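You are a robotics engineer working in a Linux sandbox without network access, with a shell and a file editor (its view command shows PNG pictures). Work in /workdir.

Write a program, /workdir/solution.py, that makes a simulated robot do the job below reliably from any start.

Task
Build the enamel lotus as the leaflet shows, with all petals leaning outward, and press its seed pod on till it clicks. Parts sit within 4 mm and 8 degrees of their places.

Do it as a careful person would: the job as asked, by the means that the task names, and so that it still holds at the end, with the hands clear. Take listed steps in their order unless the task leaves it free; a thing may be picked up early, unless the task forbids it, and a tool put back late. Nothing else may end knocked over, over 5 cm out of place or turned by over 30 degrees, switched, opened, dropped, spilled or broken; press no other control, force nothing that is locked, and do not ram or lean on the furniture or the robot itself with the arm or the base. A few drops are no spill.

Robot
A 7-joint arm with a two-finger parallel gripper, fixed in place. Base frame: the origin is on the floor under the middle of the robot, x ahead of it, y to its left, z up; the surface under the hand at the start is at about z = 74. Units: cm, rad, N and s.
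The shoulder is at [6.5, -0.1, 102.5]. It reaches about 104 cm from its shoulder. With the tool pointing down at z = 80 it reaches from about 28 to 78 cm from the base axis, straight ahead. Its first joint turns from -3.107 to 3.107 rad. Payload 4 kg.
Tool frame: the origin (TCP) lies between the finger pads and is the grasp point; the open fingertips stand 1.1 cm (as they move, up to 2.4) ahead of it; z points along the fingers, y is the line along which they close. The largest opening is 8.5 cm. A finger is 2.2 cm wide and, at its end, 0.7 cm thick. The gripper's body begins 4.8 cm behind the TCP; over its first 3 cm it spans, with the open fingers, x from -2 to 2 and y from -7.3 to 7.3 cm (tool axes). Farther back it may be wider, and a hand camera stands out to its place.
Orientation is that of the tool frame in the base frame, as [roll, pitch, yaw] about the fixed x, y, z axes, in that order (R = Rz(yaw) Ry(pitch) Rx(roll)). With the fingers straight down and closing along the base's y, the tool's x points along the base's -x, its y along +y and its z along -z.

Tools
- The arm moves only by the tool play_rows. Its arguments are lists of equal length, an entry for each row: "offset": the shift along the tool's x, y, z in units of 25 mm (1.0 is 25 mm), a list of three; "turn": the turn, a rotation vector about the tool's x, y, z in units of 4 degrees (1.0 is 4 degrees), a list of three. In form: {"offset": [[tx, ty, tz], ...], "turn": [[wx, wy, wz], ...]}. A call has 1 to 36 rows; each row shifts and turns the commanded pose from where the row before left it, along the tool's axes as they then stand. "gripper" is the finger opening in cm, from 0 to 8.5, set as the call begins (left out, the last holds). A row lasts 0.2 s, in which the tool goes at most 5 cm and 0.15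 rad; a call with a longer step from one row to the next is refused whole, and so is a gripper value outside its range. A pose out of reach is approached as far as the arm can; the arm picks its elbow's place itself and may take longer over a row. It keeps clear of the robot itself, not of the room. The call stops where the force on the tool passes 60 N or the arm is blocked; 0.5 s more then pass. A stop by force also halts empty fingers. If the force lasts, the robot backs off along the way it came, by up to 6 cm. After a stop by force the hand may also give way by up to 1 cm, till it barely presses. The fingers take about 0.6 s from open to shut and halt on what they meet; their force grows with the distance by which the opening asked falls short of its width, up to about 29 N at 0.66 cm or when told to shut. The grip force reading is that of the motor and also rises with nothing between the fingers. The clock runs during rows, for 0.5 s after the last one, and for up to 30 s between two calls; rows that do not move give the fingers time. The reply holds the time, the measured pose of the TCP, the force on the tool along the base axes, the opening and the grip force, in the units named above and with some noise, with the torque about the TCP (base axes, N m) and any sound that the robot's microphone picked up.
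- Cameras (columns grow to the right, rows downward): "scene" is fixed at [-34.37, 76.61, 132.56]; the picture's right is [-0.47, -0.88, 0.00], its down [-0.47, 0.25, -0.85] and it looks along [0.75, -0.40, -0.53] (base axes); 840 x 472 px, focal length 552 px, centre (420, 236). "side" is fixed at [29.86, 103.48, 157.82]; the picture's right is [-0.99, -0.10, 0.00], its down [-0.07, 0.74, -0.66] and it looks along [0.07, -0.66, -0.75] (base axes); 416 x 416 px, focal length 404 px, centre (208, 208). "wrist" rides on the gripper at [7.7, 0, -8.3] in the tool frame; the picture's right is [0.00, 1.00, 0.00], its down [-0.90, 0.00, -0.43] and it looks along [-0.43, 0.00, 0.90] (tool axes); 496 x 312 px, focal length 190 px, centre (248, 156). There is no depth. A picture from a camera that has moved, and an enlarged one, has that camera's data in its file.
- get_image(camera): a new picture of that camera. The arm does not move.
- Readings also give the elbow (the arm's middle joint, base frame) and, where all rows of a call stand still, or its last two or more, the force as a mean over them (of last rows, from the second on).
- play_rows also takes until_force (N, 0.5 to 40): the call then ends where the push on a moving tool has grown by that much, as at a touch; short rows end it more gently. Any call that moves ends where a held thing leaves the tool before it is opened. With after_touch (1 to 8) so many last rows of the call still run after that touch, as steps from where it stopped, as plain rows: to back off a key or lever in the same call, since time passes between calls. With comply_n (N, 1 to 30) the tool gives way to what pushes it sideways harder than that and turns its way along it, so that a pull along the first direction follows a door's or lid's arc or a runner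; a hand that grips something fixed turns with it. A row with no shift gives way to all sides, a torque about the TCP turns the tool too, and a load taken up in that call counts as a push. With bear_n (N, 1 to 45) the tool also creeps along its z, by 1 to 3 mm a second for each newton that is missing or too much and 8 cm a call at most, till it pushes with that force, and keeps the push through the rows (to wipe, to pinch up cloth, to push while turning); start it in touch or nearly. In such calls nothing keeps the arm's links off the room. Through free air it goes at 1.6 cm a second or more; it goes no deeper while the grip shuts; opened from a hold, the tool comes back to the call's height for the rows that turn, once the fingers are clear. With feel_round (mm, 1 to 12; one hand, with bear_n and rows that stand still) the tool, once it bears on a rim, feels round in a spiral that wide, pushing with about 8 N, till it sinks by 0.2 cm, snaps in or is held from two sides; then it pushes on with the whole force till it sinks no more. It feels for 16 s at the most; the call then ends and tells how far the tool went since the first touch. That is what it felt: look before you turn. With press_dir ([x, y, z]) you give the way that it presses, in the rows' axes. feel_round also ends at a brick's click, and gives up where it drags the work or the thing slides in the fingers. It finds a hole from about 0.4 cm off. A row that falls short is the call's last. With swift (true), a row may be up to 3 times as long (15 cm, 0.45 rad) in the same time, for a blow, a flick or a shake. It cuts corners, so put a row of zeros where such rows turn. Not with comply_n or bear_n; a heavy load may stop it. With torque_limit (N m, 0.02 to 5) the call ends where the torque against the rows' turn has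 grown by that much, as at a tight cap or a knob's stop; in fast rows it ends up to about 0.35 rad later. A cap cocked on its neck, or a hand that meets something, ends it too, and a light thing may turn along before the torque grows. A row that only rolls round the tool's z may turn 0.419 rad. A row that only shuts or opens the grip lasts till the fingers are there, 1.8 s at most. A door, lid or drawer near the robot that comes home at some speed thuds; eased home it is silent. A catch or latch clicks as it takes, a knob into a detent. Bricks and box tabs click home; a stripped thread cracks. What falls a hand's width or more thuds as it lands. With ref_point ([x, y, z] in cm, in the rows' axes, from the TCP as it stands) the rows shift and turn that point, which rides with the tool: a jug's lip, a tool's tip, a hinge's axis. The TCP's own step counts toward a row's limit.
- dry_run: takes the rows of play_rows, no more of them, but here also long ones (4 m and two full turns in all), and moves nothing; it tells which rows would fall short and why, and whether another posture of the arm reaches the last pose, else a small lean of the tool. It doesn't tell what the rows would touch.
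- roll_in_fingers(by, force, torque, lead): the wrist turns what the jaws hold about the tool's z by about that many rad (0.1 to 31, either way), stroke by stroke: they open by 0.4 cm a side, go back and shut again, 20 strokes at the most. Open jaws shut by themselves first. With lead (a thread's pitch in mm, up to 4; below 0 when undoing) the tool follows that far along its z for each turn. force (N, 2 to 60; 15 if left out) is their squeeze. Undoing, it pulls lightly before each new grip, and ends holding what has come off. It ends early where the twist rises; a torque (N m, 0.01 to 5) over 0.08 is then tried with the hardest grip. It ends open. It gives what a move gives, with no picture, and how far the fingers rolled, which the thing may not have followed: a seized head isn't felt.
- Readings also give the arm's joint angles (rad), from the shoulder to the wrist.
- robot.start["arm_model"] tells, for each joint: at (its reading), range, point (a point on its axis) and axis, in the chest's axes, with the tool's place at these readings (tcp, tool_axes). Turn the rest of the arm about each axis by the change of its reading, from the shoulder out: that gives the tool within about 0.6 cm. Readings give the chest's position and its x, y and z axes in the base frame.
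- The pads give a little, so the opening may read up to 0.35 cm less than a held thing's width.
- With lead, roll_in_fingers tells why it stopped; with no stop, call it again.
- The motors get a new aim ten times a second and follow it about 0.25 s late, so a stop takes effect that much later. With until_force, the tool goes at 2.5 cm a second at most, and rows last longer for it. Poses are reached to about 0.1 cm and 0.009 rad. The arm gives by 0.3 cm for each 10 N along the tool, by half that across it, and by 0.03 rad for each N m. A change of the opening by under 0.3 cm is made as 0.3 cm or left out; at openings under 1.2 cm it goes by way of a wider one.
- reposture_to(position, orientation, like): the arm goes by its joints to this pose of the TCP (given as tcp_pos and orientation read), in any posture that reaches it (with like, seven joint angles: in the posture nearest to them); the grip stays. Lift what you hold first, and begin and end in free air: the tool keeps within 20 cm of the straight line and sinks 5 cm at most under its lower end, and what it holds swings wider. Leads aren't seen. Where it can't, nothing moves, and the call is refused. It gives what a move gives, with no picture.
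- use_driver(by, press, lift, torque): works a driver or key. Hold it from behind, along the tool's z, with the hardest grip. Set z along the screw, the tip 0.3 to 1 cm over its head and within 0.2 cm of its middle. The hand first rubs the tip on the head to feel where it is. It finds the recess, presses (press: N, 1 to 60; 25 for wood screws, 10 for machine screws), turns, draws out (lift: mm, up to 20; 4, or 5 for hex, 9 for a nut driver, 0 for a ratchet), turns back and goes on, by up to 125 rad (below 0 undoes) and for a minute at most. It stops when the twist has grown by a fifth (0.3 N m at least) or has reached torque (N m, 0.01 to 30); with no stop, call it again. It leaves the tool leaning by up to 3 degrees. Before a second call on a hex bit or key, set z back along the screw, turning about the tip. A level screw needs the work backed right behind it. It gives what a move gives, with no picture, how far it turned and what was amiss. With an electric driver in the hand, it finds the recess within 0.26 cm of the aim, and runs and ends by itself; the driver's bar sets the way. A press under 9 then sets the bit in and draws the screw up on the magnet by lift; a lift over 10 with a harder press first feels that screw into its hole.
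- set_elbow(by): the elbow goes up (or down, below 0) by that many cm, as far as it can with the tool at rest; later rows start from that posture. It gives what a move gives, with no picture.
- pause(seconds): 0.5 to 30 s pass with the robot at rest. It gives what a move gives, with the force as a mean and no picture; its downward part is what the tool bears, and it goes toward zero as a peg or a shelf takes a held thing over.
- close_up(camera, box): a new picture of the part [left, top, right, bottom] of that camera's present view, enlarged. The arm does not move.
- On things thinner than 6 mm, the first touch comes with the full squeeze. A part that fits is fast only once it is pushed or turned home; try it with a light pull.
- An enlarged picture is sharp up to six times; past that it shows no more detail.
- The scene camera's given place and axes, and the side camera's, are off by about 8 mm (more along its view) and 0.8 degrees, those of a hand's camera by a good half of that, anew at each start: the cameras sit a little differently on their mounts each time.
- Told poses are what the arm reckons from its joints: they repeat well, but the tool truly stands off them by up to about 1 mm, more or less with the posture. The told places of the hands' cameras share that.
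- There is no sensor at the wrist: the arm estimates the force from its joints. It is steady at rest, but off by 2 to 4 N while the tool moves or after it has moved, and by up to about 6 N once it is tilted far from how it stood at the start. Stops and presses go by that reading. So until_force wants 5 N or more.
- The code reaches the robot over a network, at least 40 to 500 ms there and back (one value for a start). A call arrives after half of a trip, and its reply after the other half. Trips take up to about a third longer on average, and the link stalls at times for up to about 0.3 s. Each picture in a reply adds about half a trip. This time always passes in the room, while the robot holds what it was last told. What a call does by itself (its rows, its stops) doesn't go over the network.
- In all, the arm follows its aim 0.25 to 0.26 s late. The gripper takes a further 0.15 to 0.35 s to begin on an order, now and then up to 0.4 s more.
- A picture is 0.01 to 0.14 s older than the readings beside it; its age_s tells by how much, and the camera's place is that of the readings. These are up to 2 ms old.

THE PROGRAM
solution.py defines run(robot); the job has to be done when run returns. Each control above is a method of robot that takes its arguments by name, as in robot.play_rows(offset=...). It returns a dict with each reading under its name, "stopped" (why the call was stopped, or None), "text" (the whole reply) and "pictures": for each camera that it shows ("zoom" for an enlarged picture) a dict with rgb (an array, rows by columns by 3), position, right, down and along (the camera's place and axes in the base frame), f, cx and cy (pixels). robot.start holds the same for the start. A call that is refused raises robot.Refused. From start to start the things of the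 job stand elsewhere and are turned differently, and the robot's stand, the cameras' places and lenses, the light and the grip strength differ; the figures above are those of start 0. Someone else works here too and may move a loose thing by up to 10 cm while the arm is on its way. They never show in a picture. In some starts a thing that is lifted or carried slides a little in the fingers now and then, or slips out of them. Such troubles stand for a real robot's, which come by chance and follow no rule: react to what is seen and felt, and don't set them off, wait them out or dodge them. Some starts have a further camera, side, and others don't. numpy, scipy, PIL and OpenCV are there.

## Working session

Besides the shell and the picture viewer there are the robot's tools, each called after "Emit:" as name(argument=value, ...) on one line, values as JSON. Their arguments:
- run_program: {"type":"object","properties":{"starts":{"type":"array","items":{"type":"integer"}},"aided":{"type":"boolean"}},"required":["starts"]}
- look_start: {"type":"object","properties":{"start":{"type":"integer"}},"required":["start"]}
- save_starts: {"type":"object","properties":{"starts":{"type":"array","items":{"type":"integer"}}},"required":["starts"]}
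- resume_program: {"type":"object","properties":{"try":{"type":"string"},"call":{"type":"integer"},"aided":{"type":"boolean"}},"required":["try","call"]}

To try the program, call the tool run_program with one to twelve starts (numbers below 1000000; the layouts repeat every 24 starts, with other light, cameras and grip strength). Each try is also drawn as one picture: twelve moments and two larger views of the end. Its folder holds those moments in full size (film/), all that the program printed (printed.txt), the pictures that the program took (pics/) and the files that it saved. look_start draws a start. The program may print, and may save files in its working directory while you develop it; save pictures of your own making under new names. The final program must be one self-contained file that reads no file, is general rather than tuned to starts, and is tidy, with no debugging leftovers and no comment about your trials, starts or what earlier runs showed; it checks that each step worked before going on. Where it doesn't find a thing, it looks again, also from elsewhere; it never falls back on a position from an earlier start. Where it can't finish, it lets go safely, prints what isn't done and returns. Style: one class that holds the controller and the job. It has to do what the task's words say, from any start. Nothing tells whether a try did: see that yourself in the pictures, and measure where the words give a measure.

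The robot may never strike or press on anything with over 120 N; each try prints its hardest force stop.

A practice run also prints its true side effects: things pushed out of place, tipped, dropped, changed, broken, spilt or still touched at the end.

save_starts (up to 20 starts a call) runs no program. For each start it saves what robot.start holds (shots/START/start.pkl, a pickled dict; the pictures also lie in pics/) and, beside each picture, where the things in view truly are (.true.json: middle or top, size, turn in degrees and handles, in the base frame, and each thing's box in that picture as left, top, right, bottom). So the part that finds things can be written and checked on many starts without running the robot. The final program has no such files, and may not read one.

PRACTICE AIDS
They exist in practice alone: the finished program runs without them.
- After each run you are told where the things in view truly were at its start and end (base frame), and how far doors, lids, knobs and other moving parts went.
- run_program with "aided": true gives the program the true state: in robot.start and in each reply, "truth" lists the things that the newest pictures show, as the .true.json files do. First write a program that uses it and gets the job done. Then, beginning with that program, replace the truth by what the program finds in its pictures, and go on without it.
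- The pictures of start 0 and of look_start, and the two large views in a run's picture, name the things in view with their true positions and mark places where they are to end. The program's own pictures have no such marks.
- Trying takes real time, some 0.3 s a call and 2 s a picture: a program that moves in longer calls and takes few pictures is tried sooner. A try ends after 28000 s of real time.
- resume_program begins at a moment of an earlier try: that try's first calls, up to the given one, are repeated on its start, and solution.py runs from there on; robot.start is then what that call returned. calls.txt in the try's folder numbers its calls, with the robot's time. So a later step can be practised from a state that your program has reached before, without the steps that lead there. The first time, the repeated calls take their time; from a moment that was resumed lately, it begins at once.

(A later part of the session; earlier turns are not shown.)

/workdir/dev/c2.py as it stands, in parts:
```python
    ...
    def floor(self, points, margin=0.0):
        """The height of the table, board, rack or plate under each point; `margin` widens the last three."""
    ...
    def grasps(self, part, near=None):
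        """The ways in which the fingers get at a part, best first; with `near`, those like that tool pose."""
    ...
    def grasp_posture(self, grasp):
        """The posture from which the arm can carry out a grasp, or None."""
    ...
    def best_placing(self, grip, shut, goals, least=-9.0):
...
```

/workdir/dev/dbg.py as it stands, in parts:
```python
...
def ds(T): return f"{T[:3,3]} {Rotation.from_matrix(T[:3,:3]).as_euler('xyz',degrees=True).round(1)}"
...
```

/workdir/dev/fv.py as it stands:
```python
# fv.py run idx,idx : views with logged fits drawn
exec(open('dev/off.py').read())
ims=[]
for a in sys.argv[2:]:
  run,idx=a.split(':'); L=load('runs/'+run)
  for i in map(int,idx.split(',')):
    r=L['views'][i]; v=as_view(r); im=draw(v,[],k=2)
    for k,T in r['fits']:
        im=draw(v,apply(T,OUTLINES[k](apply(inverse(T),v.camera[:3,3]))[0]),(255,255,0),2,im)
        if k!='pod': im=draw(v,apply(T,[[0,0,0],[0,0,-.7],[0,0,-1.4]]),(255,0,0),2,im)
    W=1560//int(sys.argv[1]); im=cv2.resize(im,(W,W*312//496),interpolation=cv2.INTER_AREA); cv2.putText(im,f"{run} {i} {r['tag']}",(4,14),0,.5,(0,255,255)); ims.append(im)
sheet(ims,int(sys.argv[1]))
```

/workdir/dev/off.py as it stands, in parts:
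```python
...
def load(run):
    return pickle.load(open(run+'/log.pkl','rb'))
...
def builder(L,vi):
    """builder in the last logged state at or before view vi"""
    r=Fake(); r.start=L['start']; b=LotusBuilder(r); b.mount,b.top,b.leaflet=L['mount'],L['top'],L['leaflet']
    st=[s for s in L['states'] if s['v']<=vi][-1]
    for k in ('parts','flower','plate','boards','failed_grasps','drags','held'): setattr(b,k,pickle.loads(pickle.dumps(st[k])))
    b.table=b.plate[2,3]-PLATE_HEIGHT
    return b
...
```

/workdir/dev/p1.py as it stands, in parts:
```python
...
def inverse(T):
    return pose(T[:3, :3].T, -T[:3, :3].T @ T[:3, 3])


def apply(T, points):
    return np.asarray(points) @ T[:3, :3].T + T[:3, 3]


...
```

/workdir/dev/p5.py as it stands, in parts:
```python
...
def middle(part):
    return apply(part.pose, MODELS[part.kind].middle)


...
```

```bash
cd /workdir; cut -c1-200 runs/021_start11/notes.txt | sed -n '150,400p' | grep -v -e 'held n' -e 'route' -e "until_force': 8} stop: None" -e "seated" | head -120; cat runs/021_start11/printed.txt | tail -5
```

```text
961 v91  renew True [ 0.    0.01 -0.03] 1.0
961 v91  replan large [23.54 56.31 75.44] -> rack shut 5.3 worth -0.06 -0.69 tilt 18 grip [-4.65 -0.07  0.33] [-162.1  -69.2  -13.7]
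967 v91   play {'gripper': 0.0} stop: None F [0.4, -1.9, 0.0] w 5.24 z 77.74
979 v94 SETBACK the stand is not where it was
981 v94   play {'gripper': 0.0} stop: None F [0.3, -2.0, 1.6] w 5.24 z 96.44
988 v95   reposture the held thing left the tool; the commanded pose is now the measured one [17.92, 44.75, 103.92]
988 v95 SETBACK the arm was stopped on its way
990 v95   play {'gripper': 0.0} stop: None F [0.1, -1.0, -1.1] w 0.0 z 103.91
1009 v98 examine [ 17.92  44.75 103.92] 16 s0.80 s0.88 s0.91 s0.91 s0.92 p0.67 flower 4
1035 v101 inspect_flower s0.80 s0.88 s0.91 s0.91 s0.92 p0.67 flower 4
1067 v104 examine [20.15 64.02 74.06] 21 s0.80 s0.88 s0.91 s0.91 s0.92 p0.67 l0.86 flower 4
1067 v104 plan large [ 6.45 69.77 75.25] -> table shut 1.4 worth 0.01 -3.11 tilt 20 grip [0.62 0.   2.09] [ 0. 65. -0.]
1080 v105  renew True [ 0.02 -0.07 -0.03] 3.8
1080 v105  replan large [ 6.47 69.7  75.21] -> table shut 1.4 worth -0.01 -3.13 tilt 18 grip [ 0.62 -0.    2.11] [ 0. 65.  0.]
1085 v105   play {'gripper': 0.0} stop: None F [0.4, -0.6, -1.6] w 1.4 z 76.97
1102 v105 set_down large table None [54.55 24.54 75.6 ] [180.  -46.5 -36.5] tilt 18
1111 v105   play {'until_force': 6} stop: None F [0.1, 0.0, 1.0] w 1.4 z 77.83
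1135 v108 examine [57.49 22.37 75.8 ] 8 s0.80 s0.88 s0.91 s0.91 s0.92 p0.67 l0.80 flower 4
1135 v108 plan large [57.55 22.46 75.67] -> table shut 1.4 worth -0.05 -2.77 tilt 39 grip [-0.82  0.    1.96] [-0.  5.  0.]
1160 v109  renew True [-0.1   0.05  0.09] 3.0
1160 v109  replan large [57.45 22.51 75.76] -> table shut 1.4 worth -0.13 -2.92 tilt 42 grip [-0.82 -0.    2.06] [-0.  5.  0.]
1165 v109   play {'gripper': 0.0} stop: None F [1.9, -2.0, 0.6] w 1.4 z 77.53
1168 v109   play {} stop: stopped in row 3: the held thing left the tool; the commanded pose is now t F [0.2, -1.9, 0.0] w 0.0 z 88.19
1168 v109 SETBACK the hand did not get where it was sent
1171 v109   play {'gripper': 0.0} stop: None F [1.3, -0.8, -0.3] w 0.0 z 88.17
1189 v112 examine [53.9  25.11 88.19] 16 s0.80 s0.88 s0.91 s0.91 p0.67 s0.91 l0.89 flower 4
1189 v112 plan large [54.72 24.8  75.65] -> table shut 1.4 worth -0.20 -2.18 tilt 32 grip [-0.87  0.    2.1 ] [-0. 20. -0.]
1212 v113  renew True [-0.07  0.05  0.03] 5.0
1212 v113  replan large [54.65 24.84 75.68] -> table shut 1.4 worth -0.15 -2.13 tilt 37 grip [-0.87  0.    1.98] [-0. 20. -0.]
1217 v113   play {'gripper': 0.0} stop: None F [1.0, -2.1, 1.3] w 1.4 z 76.91
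1231 v113 set_down large table None [57.47 22.25 82.26] [-180.    48.5  -96.5] tilt 68
1240 v113   play {'until_force': 6} stop: None F [-3.1, -1.9, 3.6] w 1.4 z 82.36
1240 v113   OFF True [-0.01  0.02  0.23] 0.003 [-0.18  1.07 -0.    1.69 -1.36  1.25 -0.41] []
1269 v116 examine [57.49 22.37 78.6 ] 8 s0.80 s0.88 s0.91 s0.91 p0.67 s0.91 l0.92 flower 4
1269 v116 plan large [57.52 19.19 76.12] -> stand shut 5.3 worth 0.15 0.01 tilt 7 grip [-4.52  0.    1.19] [180. -60.   0.]
1284 v117  renew True [ 0.04  0.04 -0.01] 1.4
1284 v117  replan large [57.55 19.24 76.11] -> stand shut 5.3 worth 0.18 0.05 tilt 9 grip [-4.52  0.    1.16] [180. -60.   0.]
1289 v117   play {'gripper': 0.0} stop: None F [-0.2, 0.4, -0.8] w 5.28 z 78.19
1309 v120   goal [-0.09 -0.  ] 0.2
1310 v120 insert large stand ('large', 4) [44.8  40.11 81.86] [  0.    0.  -50.4] tilt 59
1317 v122   slot [0. 0.]
1321 v122   play {'until_force': 6} stop: None F [-1.2, -3.8, 0.6] w 5.28 z 87.04
1322 v123   push 0.8 reached 0.84
1325 v124   push 1.3499999999999999 reached 1.31
1349 v128 inspect_flower s0.80 s0.88 s0.91 s0.91 p0.67 s0.91 flower 5
1349 v128 plan small [67.07 14.63 75.39] -> stand shut 4.2 worth 0.52 0.43 tilt 19 grip [-3.25 -0.    3.15] [180. -50.   0.]
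1372 v129  renew True [-0.08  0.02 -0.18] 2.4
1372 v129  replan small [66.99 14.65 75.21] -> stand shut 4.2 worth 0.37 0.28 tilt 21 grip [-3.25  0.    3.33] [180. -50.   0.]
1377 v129   play {'gripper': 0.0} stop: None F [-0.1, -0.6, 0.7] w 4.16 z 77.49
1392 v132   goal [-0.05  0.03] 0.0
1394 v132 insert small stand ('small', 0) [43.29 45.84 81.86] [ 0.   0.  57.9] tilt 50
1401 v134   slot [0. 0.]
1404 v134   play {'until_force': 6} stop: None F [-0.2, -4.2, -0.5] w 4.12 z 87.19
1406 v135   push 0.8 reached 0.82
1408 v136   push 1.3499999999999999 reached 1.38
1414 v137 plan small [63.4  33.26 75.07] -> rack shut 4.2 worth 0.18 -0.40 tilt 8 grip [ 3.9  -0.    2.87] [-180.  -60.  180.]
1431 v138  renew True [-0.03 -0.05  0.04] 7.3
1431 v138  replan small [63.37 33.21 75.11] -> rack shut 4.2 worth 0.14 -0.44 tilt 13 grip [3.45 0.   2.83] [-180.  -60.  180.]
1438 v138   play {'gripper': 0.0} stop: None F [-0.4, -2.3, 8.6] w 0.84 z 78.43
1479 v141 examine [63.37 33.21 75.11] 9 s0.80 s0.91 p0.67 s0.93 s0.89 flower 6
1479 v141 SETBACK the fingers did not close on the small petal
1487 v141 plan small [68.38 29.85 75.12] -> table shut 1.4 worth 0.02 -0.93 tilt 30 grip [-0.67  0.    2.29] [180. -40. 180.]
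1505 v142  renew True [-0.05 -0.01  0.1 ] 4.7
1505 v142  replan small [68.33 29.84 75.22] -> table shut 1.4 worth -0.03 -0.99 tilt 26 grip [-0.67  0.    2.32] [180. -40. 180.]
1510 v142   play {'gripper': 0.0} stop: None F [0.8, -3.1, -0.3] w 1.4 z 77.67
1519 v142 set_down small table None [60.47 20.16 75.68] [  0.   71.  143.5] tilt 30
1527 v142   play {'until_force': 6} stop: None F [1.5, -1.0, 0.4] w 1.4 z 78.06
1552 v145 examine [57.49 22.37 75.3 ] 8 s0.80 s0.91 p0.67 s0.89 s0.88 flower 6
1552 v145 plan small [57.57 22.37 75.3 ] -> table shut 1.4 worth 0.25 -1.58 tilt 1 grip [-0.61  0.    1.86] [-180.  -70.  180.]
1570 v146  renew True [ 0.01  0.02 -0.11] 3.0
1570 v146  replan small [57.58 22.39 75.19] -> table shut 1.4 worth 0.25 -1.60 tilt 2 grip [-0.61  0.    1.92] [180. -70. 180.]
1575 v146   play {'gripper': 0.0} stop: None F [0.6, -0.7, -1.1] w 1.4 z 77.56
1588 v146 set_down small table None [56.01 25.78 75.68] [ -0.   71.  -66.5] tilt 1
1596 v146   play {'until_force': 6} stop: None F [1.9, -1.1, 0.3] w 1.4 z 77.59
1630 v149 examine [57.49 22.37 75.3 ] 8 s0.80 s0.91 p0.67 s0.89 s0.88 flower 6
1630 v149 plan NONE
1630 v149 drag [72.35  8.53 75.56] [ 0.5  -0.87  0.  ]
1635 v149   play {'gripper': 0.0} stop: None F [-0.8, -0.5, -2.2] w 0.0 z 88.52
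1644 v150  renew True [ 0.29 -0.29 -0.23] 6.5
1650 v150   play {'until_force': 5} stop: None F [0.4, -0.4, 2.4] w 0.0 z 77.49
1650 v150   OFF True [0.04 0.03 0.31] 0.001 [ 0.14  1.13  0.03  0.84 -0.03  1.18  0.01] []
1654 v150   play {'bear_n': 9} stop: None F [0.3, 2.1, 9.1] w 0.0 z 76.75
1654 v150   OFF True [ 0.23  0.21 -0.43] 0.006 [ 0.09  1.18  0.02  0.74 -0.03  1.22  0.06] []
1655 v150   OFF False [-0.   -0.03 -1.15] 0.005 [ 0.09  1.15  0.02  0.75 -0.03  1.25  0.06] []
1680 v153 examine [73.23  7.01 75.56] 9 s0.91 p0.67 s0.89 s0.88 s0.92 flower 6
1680 v153 plan small [74.77  5.16 74.26] -> rack shut 4.2 worth 0.49 -0.14 tilt 2 grip [-3.53  0.    1.87] [180. -70.   0.]
1701 v154  renew True [ 0.01  0.02 -0.  ] 0.5
1701 v154  replan small [74.77  5.17 74.26] -> rack shut 4.2 worth 0.51 -0.12 tilt 2 grip [-3.53 -0.    1.84] [-180.  -70.    0.]
1706 v154   play {'gripper': 0.0} stop: None F [0.7, -1.3, -2.2] w 4.12 z 76.44
1725 v157   goal [-0.09 -0.01] 0.1
1726 v157 insert small rack 1 [59.12 13.58 76.56] [ 0.   0.  44.9] tilt 69
1733 v159   slot [-0.03  0.02]
1737 v159   play {'until_force': 6} stop: None F [-0.7, -3.6, 0.0] w 4.12 z 81.25
1738 v160   push 0.8 reached 0.79
1741 v161   push 1.3499999999999999 reached 1.27
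1746 v161 plan small [60.2  14.68 79.95] -> stand shut 4.2 worth 0.75 0.75 tilt 0 grip [ 1.25 -0.    4.72] [-180.    0. -180.]
1763 v162  renew True [ 0.23  0.23 -0.08] 2.9
1763 v162  replan small [60.43 14.91 79.87] -> stand shut 4.2 worth 0.75 0.75 tilt 2 grip [1.25 0.   4.72] [180.   0. 180.]
1768 v162   play {'gripper': 0.0} stop: None F [-0.2, 0.1, -1.9] w 4.12 z 81.23
1784 v165   goal [-0.05 -0.03] 0.1
1785 v165 insert small stand ('small', 2) [39.38 42.59 81.86] [   0.     0.  -158.2] tilt 0
1792 v167   slot [-0.    0.01]
1796 v167   play {'until_force': 6} stop: stopped in row 9: the force on the tool changed by as much as was asked; th F [0.3, -1.8, -0.4] w 4.12 z 87.81
1797 v168   push 0.8 reached 0.26
1803 v170   slot [-0.01  0.02]
1807 v170   play {'until_force': 6} stop: None F [0.3, -1.1, -0.7] w 4.12 z 86.89
1808 v171   push 0.8 reached 0.88
1811 v172   push 1.3499999999999999 reached 1.21
1816 v172   OFF True [ 0.02  0.02 -0.23] 0.001 [ 0.9   0.63 -0.02  1.38  0.02  1.14 -0.55] []
1818 v173 plan NONE
1818 v173 drag [57.01  7.31 74.59] [-0.26 -0.97  0.  ]
1821 v173   play {'gripper': 0.0} stop: None F [0.2, -1.7, -0.7] w 0.0 z 92.35
1829 v174  renew True [0.06 0.06 0.12] 3.3
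1835 v174   play {'until_force': 5} stop: stopped in row 14: the force on the tool changed by as much as was asked; t F [-0.3, -0.7, 0.7] w 0.0 z 76.83
1838 v174   play {'bear_n': 9} stop: None F [1.6, 2.1, 9.2] w 0.0 z 76.77
1838 v174   OFF True [ 0.24  0.29 -0.06] 0.012 [ 0.08  0.8   0.01  1.65 -0.02  0.68  0.08] []
1840 v174   OFF True [ 0.01  0.01 -0.61] 0.003 [ 0.08  0.75  0.01  1.64 -0.01  0.75  0.08] []
1865 v177 examine [56.55  5.62 74.59] 9 p0.67 s0.89 s0.88 s0.91 flower 7
1865 v177 plan small [56.33  4.2  74.34] -> rack shut 4.2 worth 0.55 -0.08 tilt 1 grip [-3.53 -0.    1.76] [-180.  -70.   -0.]
1879 v178  renew True [-0.   -0.01 -0.09] 1.5
Setback: the arm was stopped on its way.
Setback: the hand did not get where it was sent.
Setback: the fingers did not close on the small petal.
STOP
e e lS lS lS lS ! e i lTc e lTc e lTc e ! e lTc e lTc e lTc e ! ! e i e lTc e ! e lTc e lS i sS e ! sTc e sTc e 0 DRAG e sR sSx 0 DRAG e sR sS 0 DRAG e flower 8 real 1195
```

```bash
cd /workdir; export OMP_NUM_THREADS=1; cat > dev/t16.py <<'E'
exec(open('dev/off.py').read())
L=load('runs/021_start11'); b=builder(L,67); 
part=[p for p in b.parts if p.kind=='large'][0]
print(ds(part.pose), b.floor(middle(part)[None]), [ds(x) for x in b.boards])
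print(apply(inverse(b.boards[1]),middle(part)))
goals=b.goals('large',part.came_to,part)
for g in b.grasps(part)[:30]:
    po=b.grasp_posture(g)
    pl=b.best_placing(g.grip,g.shut,goals) if po is not None else None
    print(g.shut,'%.2f'%g.worth,po is not None, pl and (pl.goal.on,round(pl.worth,2)), ds(g.grip))
print(b.failed_grasps)
E
python dev/t16.py; python dev/fv.py 3 021_start11:64,65,66,67,71,87
```

```text
[60.34 20.07 76.  ] [  0.1  51.  143. ] [74.96] ['[20.13 64.   74.06] [  0.   0. -45.]', '[65.19 19.63 74.06] [  0.    0.  -45.2]']
[-7.33 -3.64  1.45]
1.4 0.25 True ('table', np.float64(-1.79)) [-0.65  0.    1.48] [-180.  -50. -180.]
1.4 0.25 True ('table', np.float64(-1.79)) [0.65 0.   1.48] [180. -50.   0.]
1.4 0.24 True ('table', np.float64(-1.8)) [-0.62  0.    1.87] [-180.  -65. -180.]
1.4 0.24 True ('table', np.float64(-1.8)) [0.62 0.   1.87] [180. -65.   0.]
1.4 0.24 True ('table', np.float64(-1.8)) [-0.69  0.    1.55] [-180.  -35. -180.]
1.4 0.24 True ('table', np.float64(-1.8)) [ 0.69 -0.    1.55] [180. -35.   0.]
1.4 0.21 True ('table', np.float64(-1.82)) [-0.73  0.    1.53] [180. -20. 180.]
1.4 0.21 True ('table', np.float64(-1.82)) [0.73 0.   1.53] [180. -20.   0.]
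1.4 0.17 True ('table', np.float64(-1.87)) [-0.78  0.    1.38] [-180.   -5. -180.]
1.4 0.17 True ('table', np.float64(-1.87)) [0.78 0.   1.38] [180.  -5.   0.]
1.3 0.10 True ('table', np.float64(-1.79)) [-0.65  0.03  1.84] [-161.8  -48.7  167.5]
1.3 0.10 True ('table', np.float64(-1.79)) [ 0.65 -0.03  1.84] [-161.8  -48.7  -12.5]
1.3 0.10 True ('table', np.float64(-1.79)) [-0.65 -0.03  1.84] [ 161.8  -48.7 -167.5]
1.3 0.10 True ('table', np.float64(-1.79)) [0.65 0.03 1.84] [161.8 -48.7  12.5]
1.4 0.09 False None [1.   0.   1.94] [ -0. -85.   0.]
1.4 0.09 False None [-1.    0.    1.94] [  -0.  -85. -180.]
1.3 0.09 True ('table', np.float64(-1.8)) [-0.68  0.03  1.92] [-165.6  -34.   170. ]
1.3 0.09 True ('table', np.float64(-1.8)) [ 0.68 -0.03  1.92] [-165.6  -34.   -10. ]
1.3 0.09 True ('table', np.float64(-1.8)) [-0.68 -0.03  1.93] [ 165.6  -34.  -170. ]
1.3 0.09 True ('table', np.float64(-1.8)) [0.68 0.03 1.93] [165.6 -34.   10. ]
1.3 0.03 True ('table', np.float64(-1.83)) [-0.73  0.03  1.95] [-168.4  -19.2  171.3]
1.3 0.03 True ('table', np.float64(-1.83)) [ 0.73 -0.03  1.95] [-168.4  -19.2   -8.7]
1.3 0.03 True ('table', np.float64(-1.83)) [-0.73 -0.03  1.95] [ 168.4  -19.2 -171.3]
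1.3 0.03 True ('table', np.float64(-1.83)) [0.73 0.03 1.95] [168.4 -19.2   8.7]
1.4 -0.04 True ('table', np.float64(-1.82)) [1.   0.   2.14] [ 180.  -80. -180.]
1.4 -0.04 True ('table', np.float64(-1.82)) [-1.   -0.    2.14] [180. -80.   0.]
1.4 -0.08 True ('table', np.float64(-1.82)) [-0.6  -0.    2.28] [ 180.  -80. -180.]
1.4 -0.08 True ('table', np.float64(-1.82)) [ 0.6  -0.    2.28] [180. -80.   0.]
1.3 -0.09 True ('table', np.float64(-1.87)) [-0.78  0.03  1.89] [-170.6   -4.3  171.7]
1.3 -0.09 True ('table', np.float64(-1.87)) [ 0.78 -0.03  1.89] [-170.6   -4.3   -8.3]
[]
```

View /workdir/v/a.png

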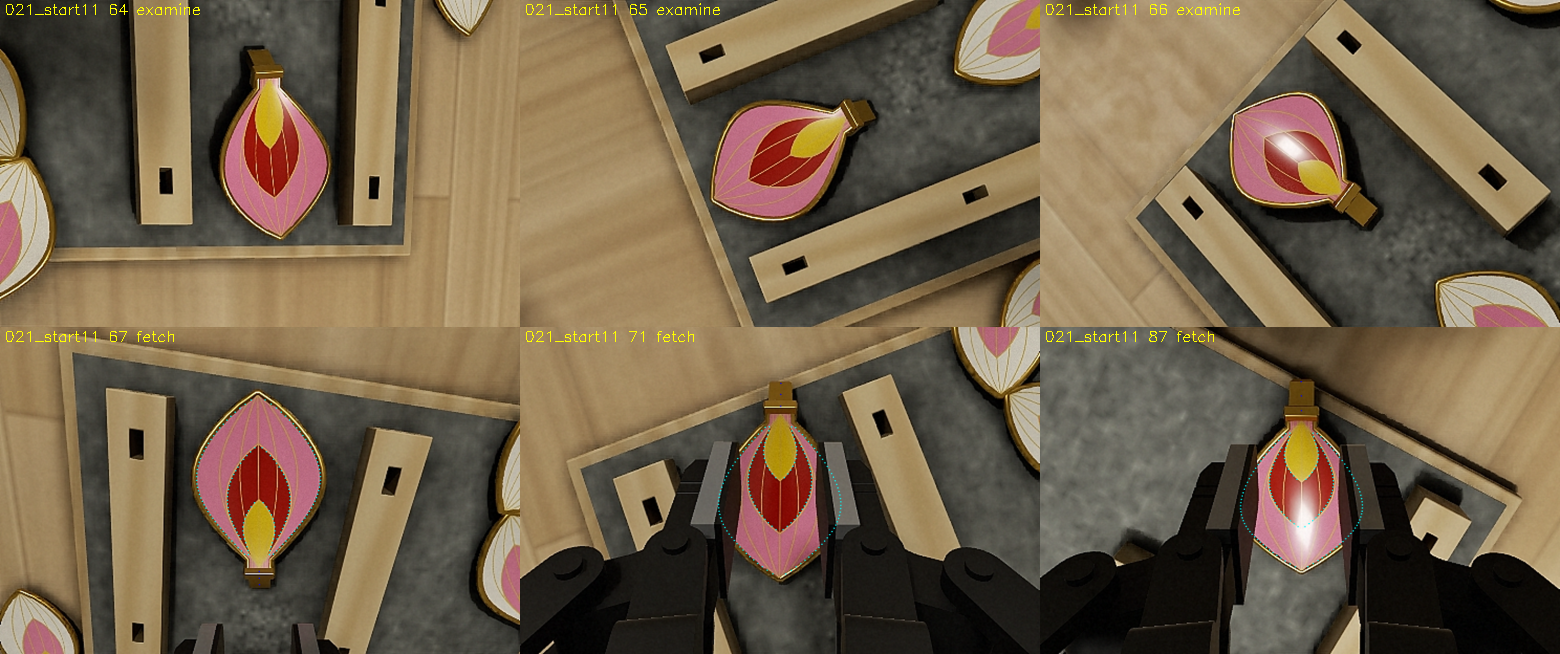

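```bash
cd /workdir; grep -n -B12 -A3 "stand is not where" runs/021_start11/notes.txt | cut -c1-200; echo; grep -n -B9 -A2 "made out" runs/021_start8/notes.txt | cut -c1-200 | head -60; echo; grep -n -B14 -A14 "put_away" runs/021_start8/notes.txt | cut -c1-200 | tail -45
```

```text
149-936 v90 plan large [23.54 56.3  75.47] -> stand shut 5.3 worth 0.01 -0.08 tilt 7 grip [-3.66 -0.07  1.68] [-169.2  -49.5   -7.4]
150-961 v91  renew True [ 0.    0.01 -0.03] 1.0
151-961 v91  replan large [23.54 56.31 75.44] -> rack shut 5.3 worth -0.06 -0.69 tilt 18 grip [-4.65 -0.07  0.33] [-162.1  -69.2  -13.7]
152-965 v91   play {'until_force': 8} stop: None F [0.2, -1.8, 0.0] w 6.24 z 77.7
153-967 v91   play {'gripper': 0.0} stop: None F [0.4, -1.9, 0.0] w 5.24 z 77.74
154-971 v92   held n1 0.83 tab moved [-0.08  0.05  0.44] turn [ 0.4  6.9 -0.3] vs rough [-0.06  0.07  0.49] err [0. 0. 0.]
155-971 v92   route 2 edge 9 top 104 clear 0.7
156-979 v93   held n1 0.81 tab moved [ 0.19 -0.05 -0.86] turn [  3.2 -11.9   1.3] vs rough [-0.04  0.06 -0.09] err [0. 0. 0.]
157-979 v94   seated ('large', 0) False 0.00 [0. 0. 0.] [0. 0. 0.]
158-979 v94   seated ('large', 1) False 0.00 [0. 0. 0.] [0. 0. 0.]
159-979 v94   seated ('large', 2) False 0.00 [0. 0. 0.] [0. 0. 0.]
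160-979 v94   seated ('large', 3) False 0.00 [0. 0. 0.] [0. 0. 0.]
161:979 v94 SETBACK the stand is not where it was
162-981 v94   play {'gripper': 0.0} stop: None F [0.3, -2.0, 1.6] w 5.24 z 96.44
163-983 v95   held n2 0.82 tab moved [ 0.02 -0.01 -0.01] turn [0.4 0.  0.3] vs rough [-0.05  0.05 -0.01] err [0. 0. 0.]
164-983 v95   route 3 edge 8 top 104 clear 1.0

70-425 v55   seated ('large', 2) True 0.86 [-0.01  0.03  0.09] [ 0.3 -0.3  0.5]
71-425 v55 plan large [71.13 48.19 75.46] -> table shut 5.3 worth 0.61 -0.37 tilt 38 grip [ 3.67  0.   -1.31] [  0. -90.   0.]
72-453 v56  renew True [ 0.01 -0.2   0.  ] 2.2
73-453 v56  replan large [71.14 47.99 75.46] -> table shut 5.3 worth 0.56 -0.42 tilt 38 grip [ 3.67  0.   -1.21] [  0. -90.   0.]
74-457 v56   play {'until_force': 8} stop: None F [-1.3, 1.5, 1.4] w 6.24 z 77.22
75-460 v56   play {'gripper': 0.0} stop: None F [-1.4, 1.1, 1.2] w 5.25 z 77.29
76-465 v57   held n1 0.66 tab moved [-1.8   0.09 -0.6 ] turn [ 0.1 27.8  2. ] vs rough [-0.58 -0.04  0.51] err [0. 0. 0.]
77-467 v57   route 3 edge 14 top 104 clear -0.3
78-485 v57 set_down large table None [63.58  1.49 78.44] [   0.    81.5 -121. ] tilt 36
79:486 v58 SETBACK the part in the fingers can't be made out
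80-490 v58   play {'gripper': 0.0} stop: None F [0.4, -2.4, -0.2] w 5.25 z 90.13
81:492 v59 SETBACK the part in the fingers can't be made out
82-496 v59   play {'gripper': 0.0} stop: None F [0.4, -2.5, -0.2] w 5.25 z 90.13
83:498 v60 SETBACK the part in the fingers can't be made out
84-502 v60   play {'gripper': 0.0} stop: None F [0.4, -2.4, -0.2] w 5.25 z 90.13
85:503 v61 SETBACK the part in the fingers can't be made out
86-507 v61   play {'gripper': 0.0} stop: None F [0.5, -2.5, -0.2] w 5.25 z 90.13
87-507 v61 put_away

87:507 v61 put_away
88-507 v61   route 1 edge 28 top 95 clear 1.0
89-518 v61   play {'until_force': 6} stop: stopped in row 23: the force on the tool changed by as much as was asked; t F [-0.1, -0.9, -0.5] w 5.25 z 77.95
90-558 v64 examine [62.1  -0.97 74.04] 10 s0.75 s0.67 s0.68 s0.70 s0.63 p0.79 l0.78 flower 4
91-558 v64 plan large [63.25 -1.   74.55] -> stand shut 5.3 worth 0.66 0.61 tilt 11 grip [-3.57  0.    2.06] [180. -40.   0.]
92-573 v65  renew True [-0.09  0.   -0.01] 0.2
93-573 v65  replan large [63.16 -0.99 74.55] -> stand shut 5.3 worth 0.66 0.61 tilt 11 grip [-3.57  0.    2.06] [180. -40.   0.]
94-577 v65   play {'until_force': 8} stop: None F [-1.3, -0.4, 2.2] w 6.2 z 76.35
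95-579 v65   play {'gripper': 0.0} stop: None F [-1.6, -0.5, 2.6] w 5.15 z 76.38
96-585 v66   held n1 0.89 tab moved [-0.1  -0.03  0.09] turn [-0.2 -0.1  0.1] vs rough [ 0.03 -0.    0.02] err [0. 0. 0.]
97-585 v66   route 8 edge 8 top 96 clear -0.5
98-613 v67   held n2 0.92 tab moved [ 0.01  0.   -0.01] turn [ 0.   0.1 -0.1] vs rough [-0.01 -0.01  0.03] err [0. 0. 0.]
99-613 v68   goal [-0.01 -0.12] 0.5
100-616 v68 insert large stand ('large', 3) [43.66 11.24 81.84] [   0.     0.  -140.8] tilt 40
101-621 v69   held n3 0.96 tab moved [ 0.02  0.   -0.01] turn [ 0.2  0.1 -0.1] vs rough [-0.02  0.01  0.04] err [0. 0. 0.]
--
294-1599 v168   seated ('large', 3) True 0.74 [-0.01 -0.14  0.03] [-0.6 -0.3 -2.4]
295-1599 v168   seated ('large', 4) True 0.67 [ 0.02 -0.12  0.01] [ 0.  -0.5 -0.6]
296-1599 v168   seated ('small', 0) True 0.72 [-0.08 -0.07  0.03] [-0.1  1.6 -1.6]
297-1599 v168   seated ('small', 1) True 0.85 [-0.05 -0.09  0.04] [ 0.4  1.  -1.3]
298-1599 v168   seated ('small', 2) True 0.67 [-0.07 -0.07  0.01] [-0.2  1.5 -2.6]
299-1599 v168   seated ('small', 3) True 0.73 [-0.14 -0.05  0.07] [ 0.3  1.9 -0.3]
300-1599 v168   seated ('small', 4) True 0.70 [-0.11 -0.    0.02] [ 0.1  2.6 -2.7]
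301-1599 v168 inspect_flower p0.79 flower 10
302-1599 v168 plan pod [ 52.01 -22.74  76.58] -> end shut 3.2 worth 0.43 -0.20 tilt 16 grip [-3.24 -0.    3.07] [-112.8   28.  -101.2]
303-1626 v169  renew True [ 0.07 -0.18  0.1 ] 3.6
304-1626 v169  replan pod [ 52.08 -22.92  76.68] -> end shut 3.2 worth 0.46 -0.17 tilt 16 grip [-3.24 -0.    2.97] [-112.8   28.  -101.2]
305-1630 v169   play {'until_force': 8} stop: None F [0.1, -1.2, 1.3] w 4.03 z 78.56
306-1633 v169   play {'gripper': 0.0} stop: None F [0.3, -1.2, 1.3] w 3.17 z 78.55
307-1638 v170   held n1 0.67 tab moved [-0.14 -0.03 -0.02] turn [-0.1 -2.8  0.8] vs rough [0. 0. 0.] err [0. 0. 0.]
308:1638 v170 put_away
309-1638 v170   route 1 edge 18 top 95 clear 0.9
310-1650 v170   play {'until_force': 6} stop: stopped in row 23: the force on the tool changed by as much as was asked; t F [-0.1, -0.1, -2.4] w 3.17 z 78.0
311-1686 v173 examine [62.1  -0.97 74.04] 10 p0.72 flower 10
312-1686 v173 plan pod [61.19 -1.32 75.61] -> end shut 3.2 worth 0.74 0.16 tilt 19 grip [-2.99 -0.    2.78] [180. -60.   0.]
313-1702 v174  renew True [ 0.05 -0.01  0.  ] 0.6
314-1702 v174  replan pod [61.24 -1.34 75.61] -> end shut 3.2 worth 0.74 0.16 tilt 19 grip [-2.99 -0.    2.78] [180. -60.   0.]
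315-1706 v174   play {'until_force': 8} stop: None F [0.4, -0.3, 0.1] w 4.16 z 76.65
316-1708 v174   play {'gripper': 0.0} stop: None F [0.1, -0.4, -0.2] w 3.17 z 76.69
317-1713 v175   held n1 0.47 tab moved [ 0.67 -0.06  2.12] turn [ 0.5 19.9  0.8] vs rough [0. 0. 0.] err [0. 0. 0.]
318-1715 v175   route 4 edge 27 top 92 clear 0.8
319-1725 v175 set_down pod end None [62.1  -0.97 74.04] [0. 0. 0.] tilt 40
320-1726 v176   held n2 0.66 tab moved [-0.13  0.03  0.23] turn [-0. -0. -0.] vs rough [0. 0. 0.] err [0. 0. 0.]
321-1733 v177   held n3 0.63 tab moved [-0.02  0.    0.01] turn [-0.  0. -0.] vs rough [0. 0. 0.] err [0. 0. 0.]
322-1737 v177   play {'until_force': 6} stop: None F [0.2, -0.2, 1.0] w 3.17 z 79.42
```

```bash
cd /workdir; export OMP_NUM_THREADS=1; python dev/fv.py 4 021_start11:91,92,93,94 021_start8:56,57,58,59,169,170,175,176; sed -n 323,345p runs/021_start8/notes.txt | cut -c1-200
```

```text
1742 v177 plan pod [62.1  -0.97 76.64] -> stand shut 3.2 worth 0.50 0.50 tilt 0 grip [0.   0.   5.31] [180.   0.   0.]
1770 v178  renew False [0. 0. 0.] 0.0
1797 v181 examine [62.1  -0.97 76.64] 14 p0.54 flower 10
1797 v181 plan pod [60.53 -0.83 76.66] -> stand shut 3.2 worth 0.50 0.50 tilt 1 grip [0.   0.   5.31] [180.   0.   0.]
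1825 v182  renew True [-0.07 -0.    0.  ] 0.3
1825 v182  replan pod [60.46 -0.83 76.66] -> stand shut 3.2 worth 0.50 0.50 tilt 1 grip [0.   0.   5.31] [180.   0.   0.]
1831 v182   play {'until_force': 8} stop: None F [0.4, 0.8, 1.2] w 4.12 z 79.38
1833 v182   play {'gripper': 0.0} stop: None F [0.3, 0.8, 1.2] w 3.17 z 79.38
1838 v183   held n1 0.61 tab moved [ 0.02 -0.02 -0.1 ] turn [0. 0. 0.] vs rough [0. 0. 0.] err [0. 0. 0.]
1838 v183   route 3 edge 13 top 104 clear 0.5
1846 v184   held n1 0.50 tab moved [-2.08  0.12 -1.64] turn [ -1.1 -34.2  -0.4] vs rough [0. 0. 0.] err [0. 0. 0.]
1846 v185   goal [-0.05 -0.02] 0.1
1851 v185 press_on pod stand ('pod', 0) [47.15 14.1  81.84] [0.  0.  5.7] tilt 34
1856 v186   held n2 0.57 tab moved [0.19 0.28 0.13] turn [-2.7  2.4 -1.9] vs rough [0. 0. 0.] err [0. 0. 0.]
1859 v187   held n3 0.53 tab moved [-0.04  0.05  0.03] turn [ 0.  0. -0.] vs rough [0. 0. 0.] err [0. 0. 0.]
1859 v187   slot [0. 0.]
1863 v187   play {'until_force': 6} stop: stopped in row 6: the force on the tool changed by as much as was asked; th F [-1.2, 0.6, 1.5] w 3.17 z 87.08
1881 v187   play {'bear_n': 25, 'feel_round': 5} stop: None F [3.5, -0.3, 10.4] w 3.17 z 86.6 the tool went since the first touch: [-0.54, 0.07, -0.31]
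1883 v187   OFF False [-0.87  0.08 -0.97] 0.080 [ 1.14  0.41  0.92  2.51  0.71 -0.36 -1.03] []
1888 v188   held n1 0.53 tab moved [ 3.07 -0.44  1.25] turn [ 4.8 45.5 -1.1] vs rough [0. 0. 0.] err [0. 0. 0.]
1896 v189   held n2 0.59 tab moved [-0.   -0.01 -0.01] turn [-0. -0. -0.] vs rough [0. 0. 0.] err [0. 0. 0.]
1896 v189   slot [0. 0.]
1901 v189   play {'until_force': 6} stop: stopped in row 11: the force on the tool changed by as much as was asked; t F [0.2, 0.2, 2.5] w 3.17 z 87.2
```

View /workdir/v/a.png

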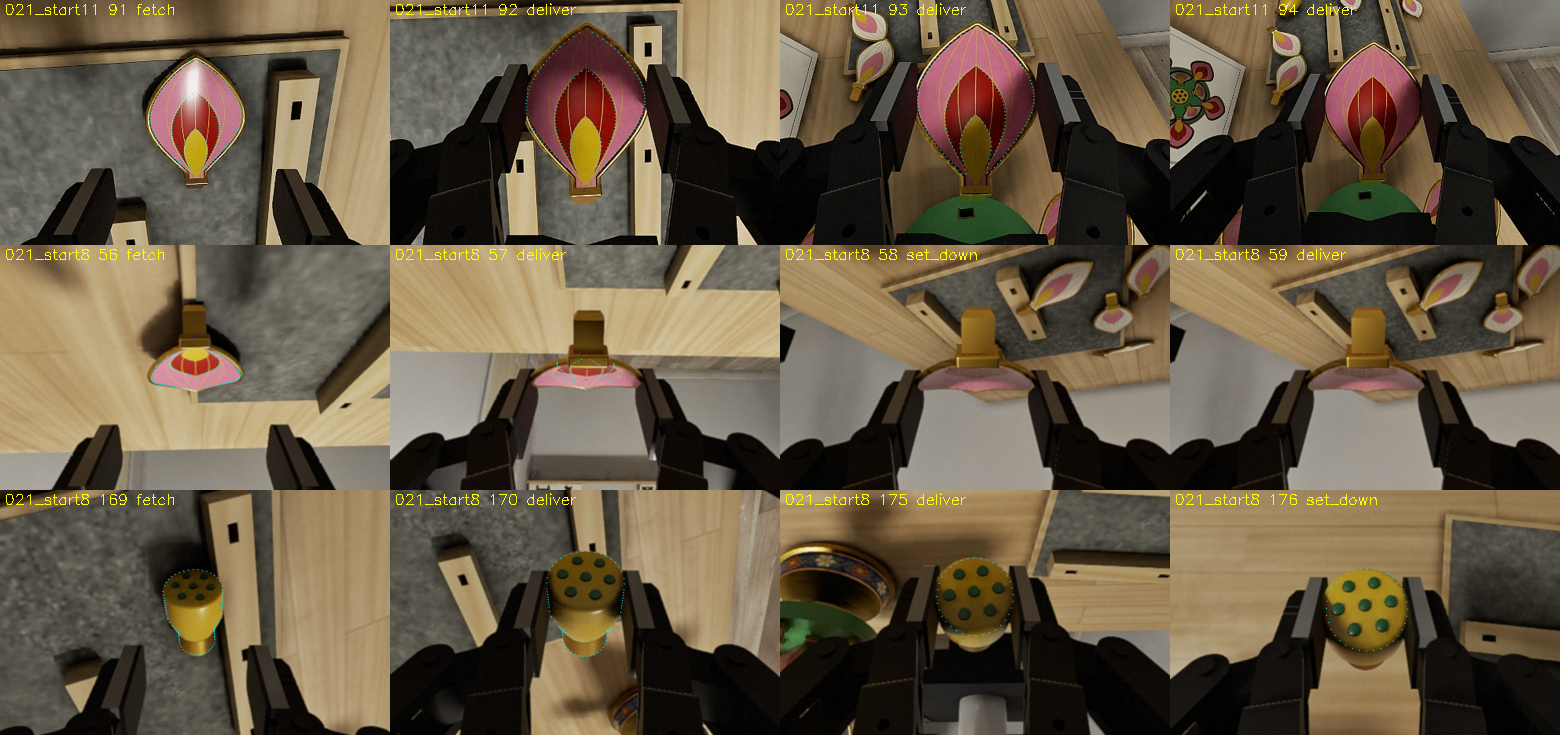

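```bash
cd /workdir; grep -n -e "goal \[" -e SETBACK -e insert -e "seated" -e drag -e inspect runs/021_start1/notes.txt | cut -c1-150 | awk 'NR>8' | head -120
```

```text
53:300 v46   seated ('large', 2) True 0.71 [-0.07 -0.06  0.18] [-0.5  0.5 -0.5]
62:336 v50   goal [-0.15 -0.02] 0.2
63:337 v50 insert large rack 0 [16.64 53.15 76.5 ] [ 0.   0.  51.9] tilt 72
79:393 v58   goal [-0.02 -0.09] 0.3
80:394 v58 insert large stand ('large', 3) [46.9  24.92 81.8 ] [   0.     0.  -140.7] tilt 1
87:414 v63   seated ('large', 3) True 0.88 [-0.01 -0.02  0.08] [-0.4 -1.1 -0.3]
94:452 v67 SETBACK the fingers did not close on the large petal
96:454 v67 drag [12.95 55.95 74.7 ] [-0.71  0.71  0.  ]
112:533 v75   goal [-0.11 -0.03] 0.9
113:534 v75 insert large stand ('large', 4) [52.06 23.64 81.8 ] [  0.    0.  -69.6] tilt 50
120:554 v80   seated ('large', 4) True 0.77 [0.02 0.02 0.14] [ 0.6 -0.8  1.6]
121:572 v83   seated ('large', 0) True 0.76 [-0.03  0.02  0.07] [-0.   0.1  0.4]
122:572 v83   seated ('large', 1) True 0.69 [-0.01  0.01  0.03] [ 0.4  0.9 -0.1]
123:572 v83   seated ('large', 2) True 0.72 [ 0.   -0.03  0.07] [ 0.2  0.4 -0.4]
124:572 v83   seated ('large', 3) True 0.72 [-0.02 -0.05  0.06] [-0.1  0.1 -0.6]
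125:572 v83   seated ('large', 4) True 0.73 [-0.03 -0.03  0.06] [-0.2  0.1 -0.6]
126:572 v83 inspect_flower s0.63 s0.53 s0.81 s0.74 p0.78 s0.73 flower 5
135:617 v87   goal [-0.1   0.02] 0.2
136:618 v87 insert small stand ('small', 0) [52.44 29.49 81.8 ] [ 0.   0.  39.5] tilt 49
143:638 v92   seated ('small', 0) True 0.93 [-0.15  0.02  0.27] [ 0.4  1.4 -0. ]
152:682 v96 SETBACK the rack is not where it was
169:771 v106   goal [-0.12  0.04] 0.3
170:772 v106 insert small rack 0 [30.28 55.   76.5 ] [ 0.   0.  54.5] tilt 70
185:834 v114   goal [-0.1  -0.08] 0.5
186:835 v114 insert small stand ('small', 2) [47.76 27.7  81.8 ] [   0.    0. -177.] tilt 1
193:854 v119   seated ('small', 2) True 0.95 [-0.09  0.01  0.24] [0.6 0.8 0.7]
202:893 v123   goal [0.06 0.01] 0.2
203:894 v123 insert small rack 0 [30.31 55.05 76.5 ] [ 0.   0.  54.3] tilt 65
237:977 v140   goal [-0.02  0.03] 0.5
238:978 v140 insert small stand ('small', 4) [52.72 26.4  81.8 ] [  0.    0.  -32.5] tilt 1
245:998 v145   seated ('small', 4) True 0.95 [-0.24  0.02  0.27] [0.3 1.5 0.1]
255:1040 v149 SETBACK the fingers did not close on the small petal
264:1076 v153   goal [-0.16 -0.06] 0.4
265:1078 v153 insert small rack 0 [30.26 54.89 76.5 ] [ 0.   0.  53.9] tilt 57
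298:1147 v172 SETBACK the hand did not get where it was sent
315:1240 v182   goal [-0.13  0.05] 0.1
316:1241 v182 insert small rack 0 [30.27 54.88 76.5 ] [ 0.   0.  53.9] tilt 69
331:1308 v190   goal [-0.07  0.01] 0.4
332:1309 v190 insert small stand ('small', 1) [49.46 30.29 81.8 ] [  0.    0.  111.1] tilt 0
339:1328 v195   seated ('small', 1) True 1.00 [-0.01  0.02  0.22] [-0.1  0.3  0.3]
341:1328 v195 drag [57.09 13.62 75.36] [-0.5  -0.87  0.  ]
367:1473 v207   goal [-0.12  0.01] 0.2
368:1474 v207 insert small rack 0 [30.25 54.88 76.5 ] [ 0.   0.  54.1] tilt 69
383:1530 v215   goal [-0.11  0.03] 2.4
384:1531 v215 insert small stand ('small', 3) [49.8  25.27 81.8 ] [   0.     0.  -107.4] tilt 2
391:1551 v220   seated ('small', 3) True 0.96 [-0.16 -0.04  0.37] [-0.1 -1.3  1.3]
392:1574 v223   seated ('large', 0) True 0.71 [0.02 0.19 0.08] [-0.3  0.3  3.7]
393:1574 v223   seated ('large', 1) True 0.66 [-0.07  0.21  0.05] [0.  0.8 2.4]
394:1574 v223   seated ('large', 2) True 0.69 [-0.11  0.27  0.06] [0.1 0.9 2.4]
395:1574 v223   seated ('large', 3) False 0.66 [-0.03  0.3   0.07] [0.4 0.3 3. ]
396:1574 v223   seated ('large', 4) True 0.63 [0.08 0.22 0.05] [ 1.3 -0.5  3.1]
397:1574 v223   seated ('small', 0) True 0.77 [-0.11  0.06  0.03] [0.2 2.3 3.8]
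398:1574 v223   seated ('small', 1) True 0.86 [-0.04  0.1  -0.04] [0.1 0.9 3.3]
399:1574 v223   seated ('small', 2) True 0.74 [-0.09  0.15  0.02] [-0.1  1.   2.7]
400:1574 v223   seated ('small', 3) True 0.70 [-0.11  0.17  0.01] [0.4 0.4 2.4]
401:1574 v223   seated ('small', 4) True 0.70 [-0.05  0.12  0.03] [-0.4  2.2  2.8]
402:1574 v223 inspect_flower p0.61 l0.66 flower 9
404:1574 v223 drag [44.66 23.11 85.17] [-0.71 -0.71  0.  ]
413:1656 v230   seated ('large', 0) False 0.71 [0.05 0.23 0.11] [1.1 0.1 4.4]
414:1656 v230   seated ('large', 1) False 0.64 [-0.06  0.29  0.02] [0.4 0.9 3.7]
415:1656 v230   seated ('large', 2) False 0.67 [-0.13  0.31  0.09] [0.5 0.7 3.4]
416:1656 v230   seated ('large', 4) False 0.69 [0.05 0.33 0.08] [-0.2 -0.4  3.3]
417:1656 v230   seated ('small', 0) True 0.73 [-0.08  0.09  0.04] [0.1 2.1 4.4]
418:1656 v230   seated ('small', 1) True 0.85 [-0.07  0.16  0.01] [0.1 0.9 3.8]
419:1656 v230   seated ('small', 2) True 0.76 [-0.13  0.2   0.02] [0.5 1.7 3.8]
420:1656 v230   seated ('small', 3) True 0.69 [-0.14  0.24  0.05] [0.7 2.8 5.4]
421:1656 v230   seated ('small', 4) True 0.76 [-0.11  0.14  0.09] [0.  2.6 5.1]
422:1656 v230 inspect_flower p0.61 l0.71 l0.69 l0.64 l0.65 l0.67 flower 5
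424:1656 v230 drag [57.78 28.32 85.24] [0.97 0.26 0.  ]
434:1742 v237   seated ('small', 0) True 0.74 [-0.12  0.18  0.03] [-0.9  2.6  4.7]
435:1742 v237   seated ('small', 1) True 0.86 [-0.03  0.18 -0.06] [0.1 1.2 4. ]
436:1742 v237   seated ('small', 2) True 0.73 [-0.07  0.21 -0.  ] [-0.2  0.8  4. ]
437:1742 v237   seated ('small', 3) True 0.68 [-0.13  0.2   0.03] [-0.1  2.8  5.8]
438:1742 v237   seated ('small', 4) True 0.68 [-0.11  0.17  0.05] [0.  2.6 4.1]
439:1742 v237 inspect_flower p0.61 l0.70 l0.64 l0.67 l0.66 l0.62 flower 5
441:1742 v237 drag [57.72 28.59 85.18] [ 0.87 -0.5   0.  ]
451:1825 v244   seated ('small', 0) False 0.23 [ 0.52 -0.14 -0.54] [ -4.2   1.1 -10.1]
452:1825 v244   seated ('small', 1) False 0.12 [-0.39  0.54  0.09] [8.6 4.5 1.9]
453:1825 v244   seated ('small', 2) False 0.15 [-0.13 -0.04  0.23] [1.8 1.1 0.2]
454:1825 v244   seated ('small', 3) False 0.24 [-0.25  0.13 -0.71] [ 0.3 -2.4 -2.7]
455:1825 v244   seated ('small', 4) False 0.20 [ 0.45 -0.34 -0.03] [-6.8 -0.4 -4.6]
457:1887 v250   seated ('large', 0) True 0.62 [-0.09  0.01  0.09] [0.5 1.  0.7]
458:1887 v250   seated ('large', 1) True 0.62 [-0.03  0.08  0.06] [ 2.3  0.5 -0.6]
459:1887 v250   seated ('large', 2) True 0.58 [0.   0.02 0.14] [0.8 0.6 0.3]
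460:1887 v250   seated ('large', 3) True 0.56 [-0.01  0.    0.05] [-1.7  0.9 -0.3]
461:1887 v250   seated ('large', 4) True 0.55 [-0.01 -0.06  0.07] [-0.4 -0.1 -0.1]
462:1887 v250   seated ('small', 0) True 0.73 [-0.18  0.    0.04] [-0.2  2.6  0.5]
463:1887 v250   seated ('small', 1) True 0.84 [ 0.01  0.02 -0.04] [ 0.3  1.3 -0.1]
464:1887 v250   seated ('small', 2) True 0.77 [0.02 0.01 0.02] [-0.3  0.4 -0.2]
465:1887 v250   seated ('small', 3) True 0.59 [-0.15 -0.01  0.04] [-1.4  3.4  1.6]
466:1887 v250   seated ('small', 4) True 0.74 [-0.21 -0.06  0.11] [-2.   2.7  0.6]
467:1887 v250   seated ('large', 0) True 0.78 [-0.09  0.01  0.1 ] [0.6 1.  0.7]
468:1887 v250   seated ('large', 1) True 0.72 [-0.04  0.06  0.06] [ 2.2  0.6 -0.3]
469:1887 v250   seated ('large', 2) True 0.62 [0.   0.04 0.14] [0.9 0.6 0.1]
470:1887 v250   seated ('large', 3) True 0.63 [-0.01  0.    0.06] [-1.7  1.  -0.3]
471:1887 v250   seated ('large', 4) True 0.59 [-0.01 -0.06  0.08] [-0.2 -0.2  0.2]
472:1887 v250 inspect_flower p0.61 flower 10
490:1968 v255 SETBACK the hand did not get where it was sent
```

```bash
cd /workdir; grep -n -B16 -A3 "SETBACK" runs/021_start7/notes.txt | cut -c1-200 | head -75
```

```text
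89-561 v64   push 0.8 reached 0.19
90-565 v65   held n1 0.95 tab moved [0.   0.03 0.04] turn [ 0.   0.3 -0.2] vs rough [-0.02  0.   -0.04] err [0. 0. 0.]
91-568 v66   held n2 0.95 tab moved [-0.   -0.   -0.01] turn [ 0.  -0.1  0.1] vs rough [-0.02  0.   -0.04] err [0. 0. 0.]
92-568 v66   slot [0. 0.]
93-572 v66   play {'until_force': 6} stop: None F [0.1, 0.9, -1.1] w 5.16 z 86.18
94-573 v67   push 0.8 reached 0.82
95-576 v68   push 1.3499999999999999 reached 1.14
96-580 v68   OFF True [ 0.08 -0.   -0.19] 0.002 [ 0.52  0.96 -0.08  1.33 -0.57  1.54  2.51] []
97-581 v68   OFF True [ 0.1  -0.04 -0.19] 0.003 [ 0.49  0.97 -0.08  1.22 -0.55  1.65  2.48] []
98-582 v69   seated ('large', 2) True 0.69 [-0.06 -0.02  0.18] [0.4 0.2 0.6]
99-582 v69 plan large [ 4.86 53.74 74.71] -> table shut 1.4 worth 0.13 -0.79 tilt 17 grip [-0.65 -0.    1.96] [180. -50. 180.]
100-601 v70  renew True [-0.16  0.09  0.17] 4.6
101-601 v70  replan large [ 4.71 53.82 74.88] -> rack shut 5.3 worth 0.27 -0.27 tilt 16 grip [4.86 0.   1.91] [180. -50. 180.]
102-605 v70   play {'until_force': 8} stop: None F [-1.4, -0.8, -1.1] w 6.23 z 77.1
103-608 v70   play {'gripper': 0.0} stop: None F [-1.9, 1.1, 0.6] w 0.0 z 77.12
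104-641 v73 examine [ 4.71 53.82 74.88] 9 s0.87 s0.67 s0.83 s0.80 s0.84 p0.72 l0.78 flower 4
105:641 v73 SETBACK the fingers did not close on the large petal
106-644 v73 plan large [ 5.82 53.69 74.75] -> table shut 1.4 worth 0.14 -0.79 tilt 25 grip [-0.69  0.    2.1 ] [-180.  -35. -180.]
107-658 v74  renew True [-0.19 -0.05  0.35] 4.7
108-658 v74  replan large [ 5.63 53.65 75.09] -> rack shut 5.3 worth 0.14 -0.37 tilt 21 grip [3.57 0.   2.73] [-180.  -40.  180.]
109-662 v74   play {'until_force': 8} stop: None F [-2.7, 1.1, 0.1] w 6.21 z 77.41
110-664 v74   play {'gripper': 0.0} stop: None F [-1.6, 0.2, -1.1] w 0.0 z 77.4
111-698 v77 examine [ 5.63 53.65 75.09] 9 s0.87 s0.67 s0.83 s0.80 s0.84 p0.72 l0.81 flower 4
112:698 v77 SETBACK the fingers did not close on the large petal
113-701 v77 plan large [ 5.85 53.81 74.7 ] -> table shut 1.4 worth 0.10 -0.83 tilt 24 grip [0.69 0.   2.13] [180. -35.   0.]
114-730 v78  renew True [ 0.02 -0.11  0.05] 1.0
115-730 v78  replan large [ 5.87 53.7  74.75] -> table shut 1.4 worth 0.13 -0.80 tilt 25 grip [0.69 0.   2.06] [180. -35.   0.]
```

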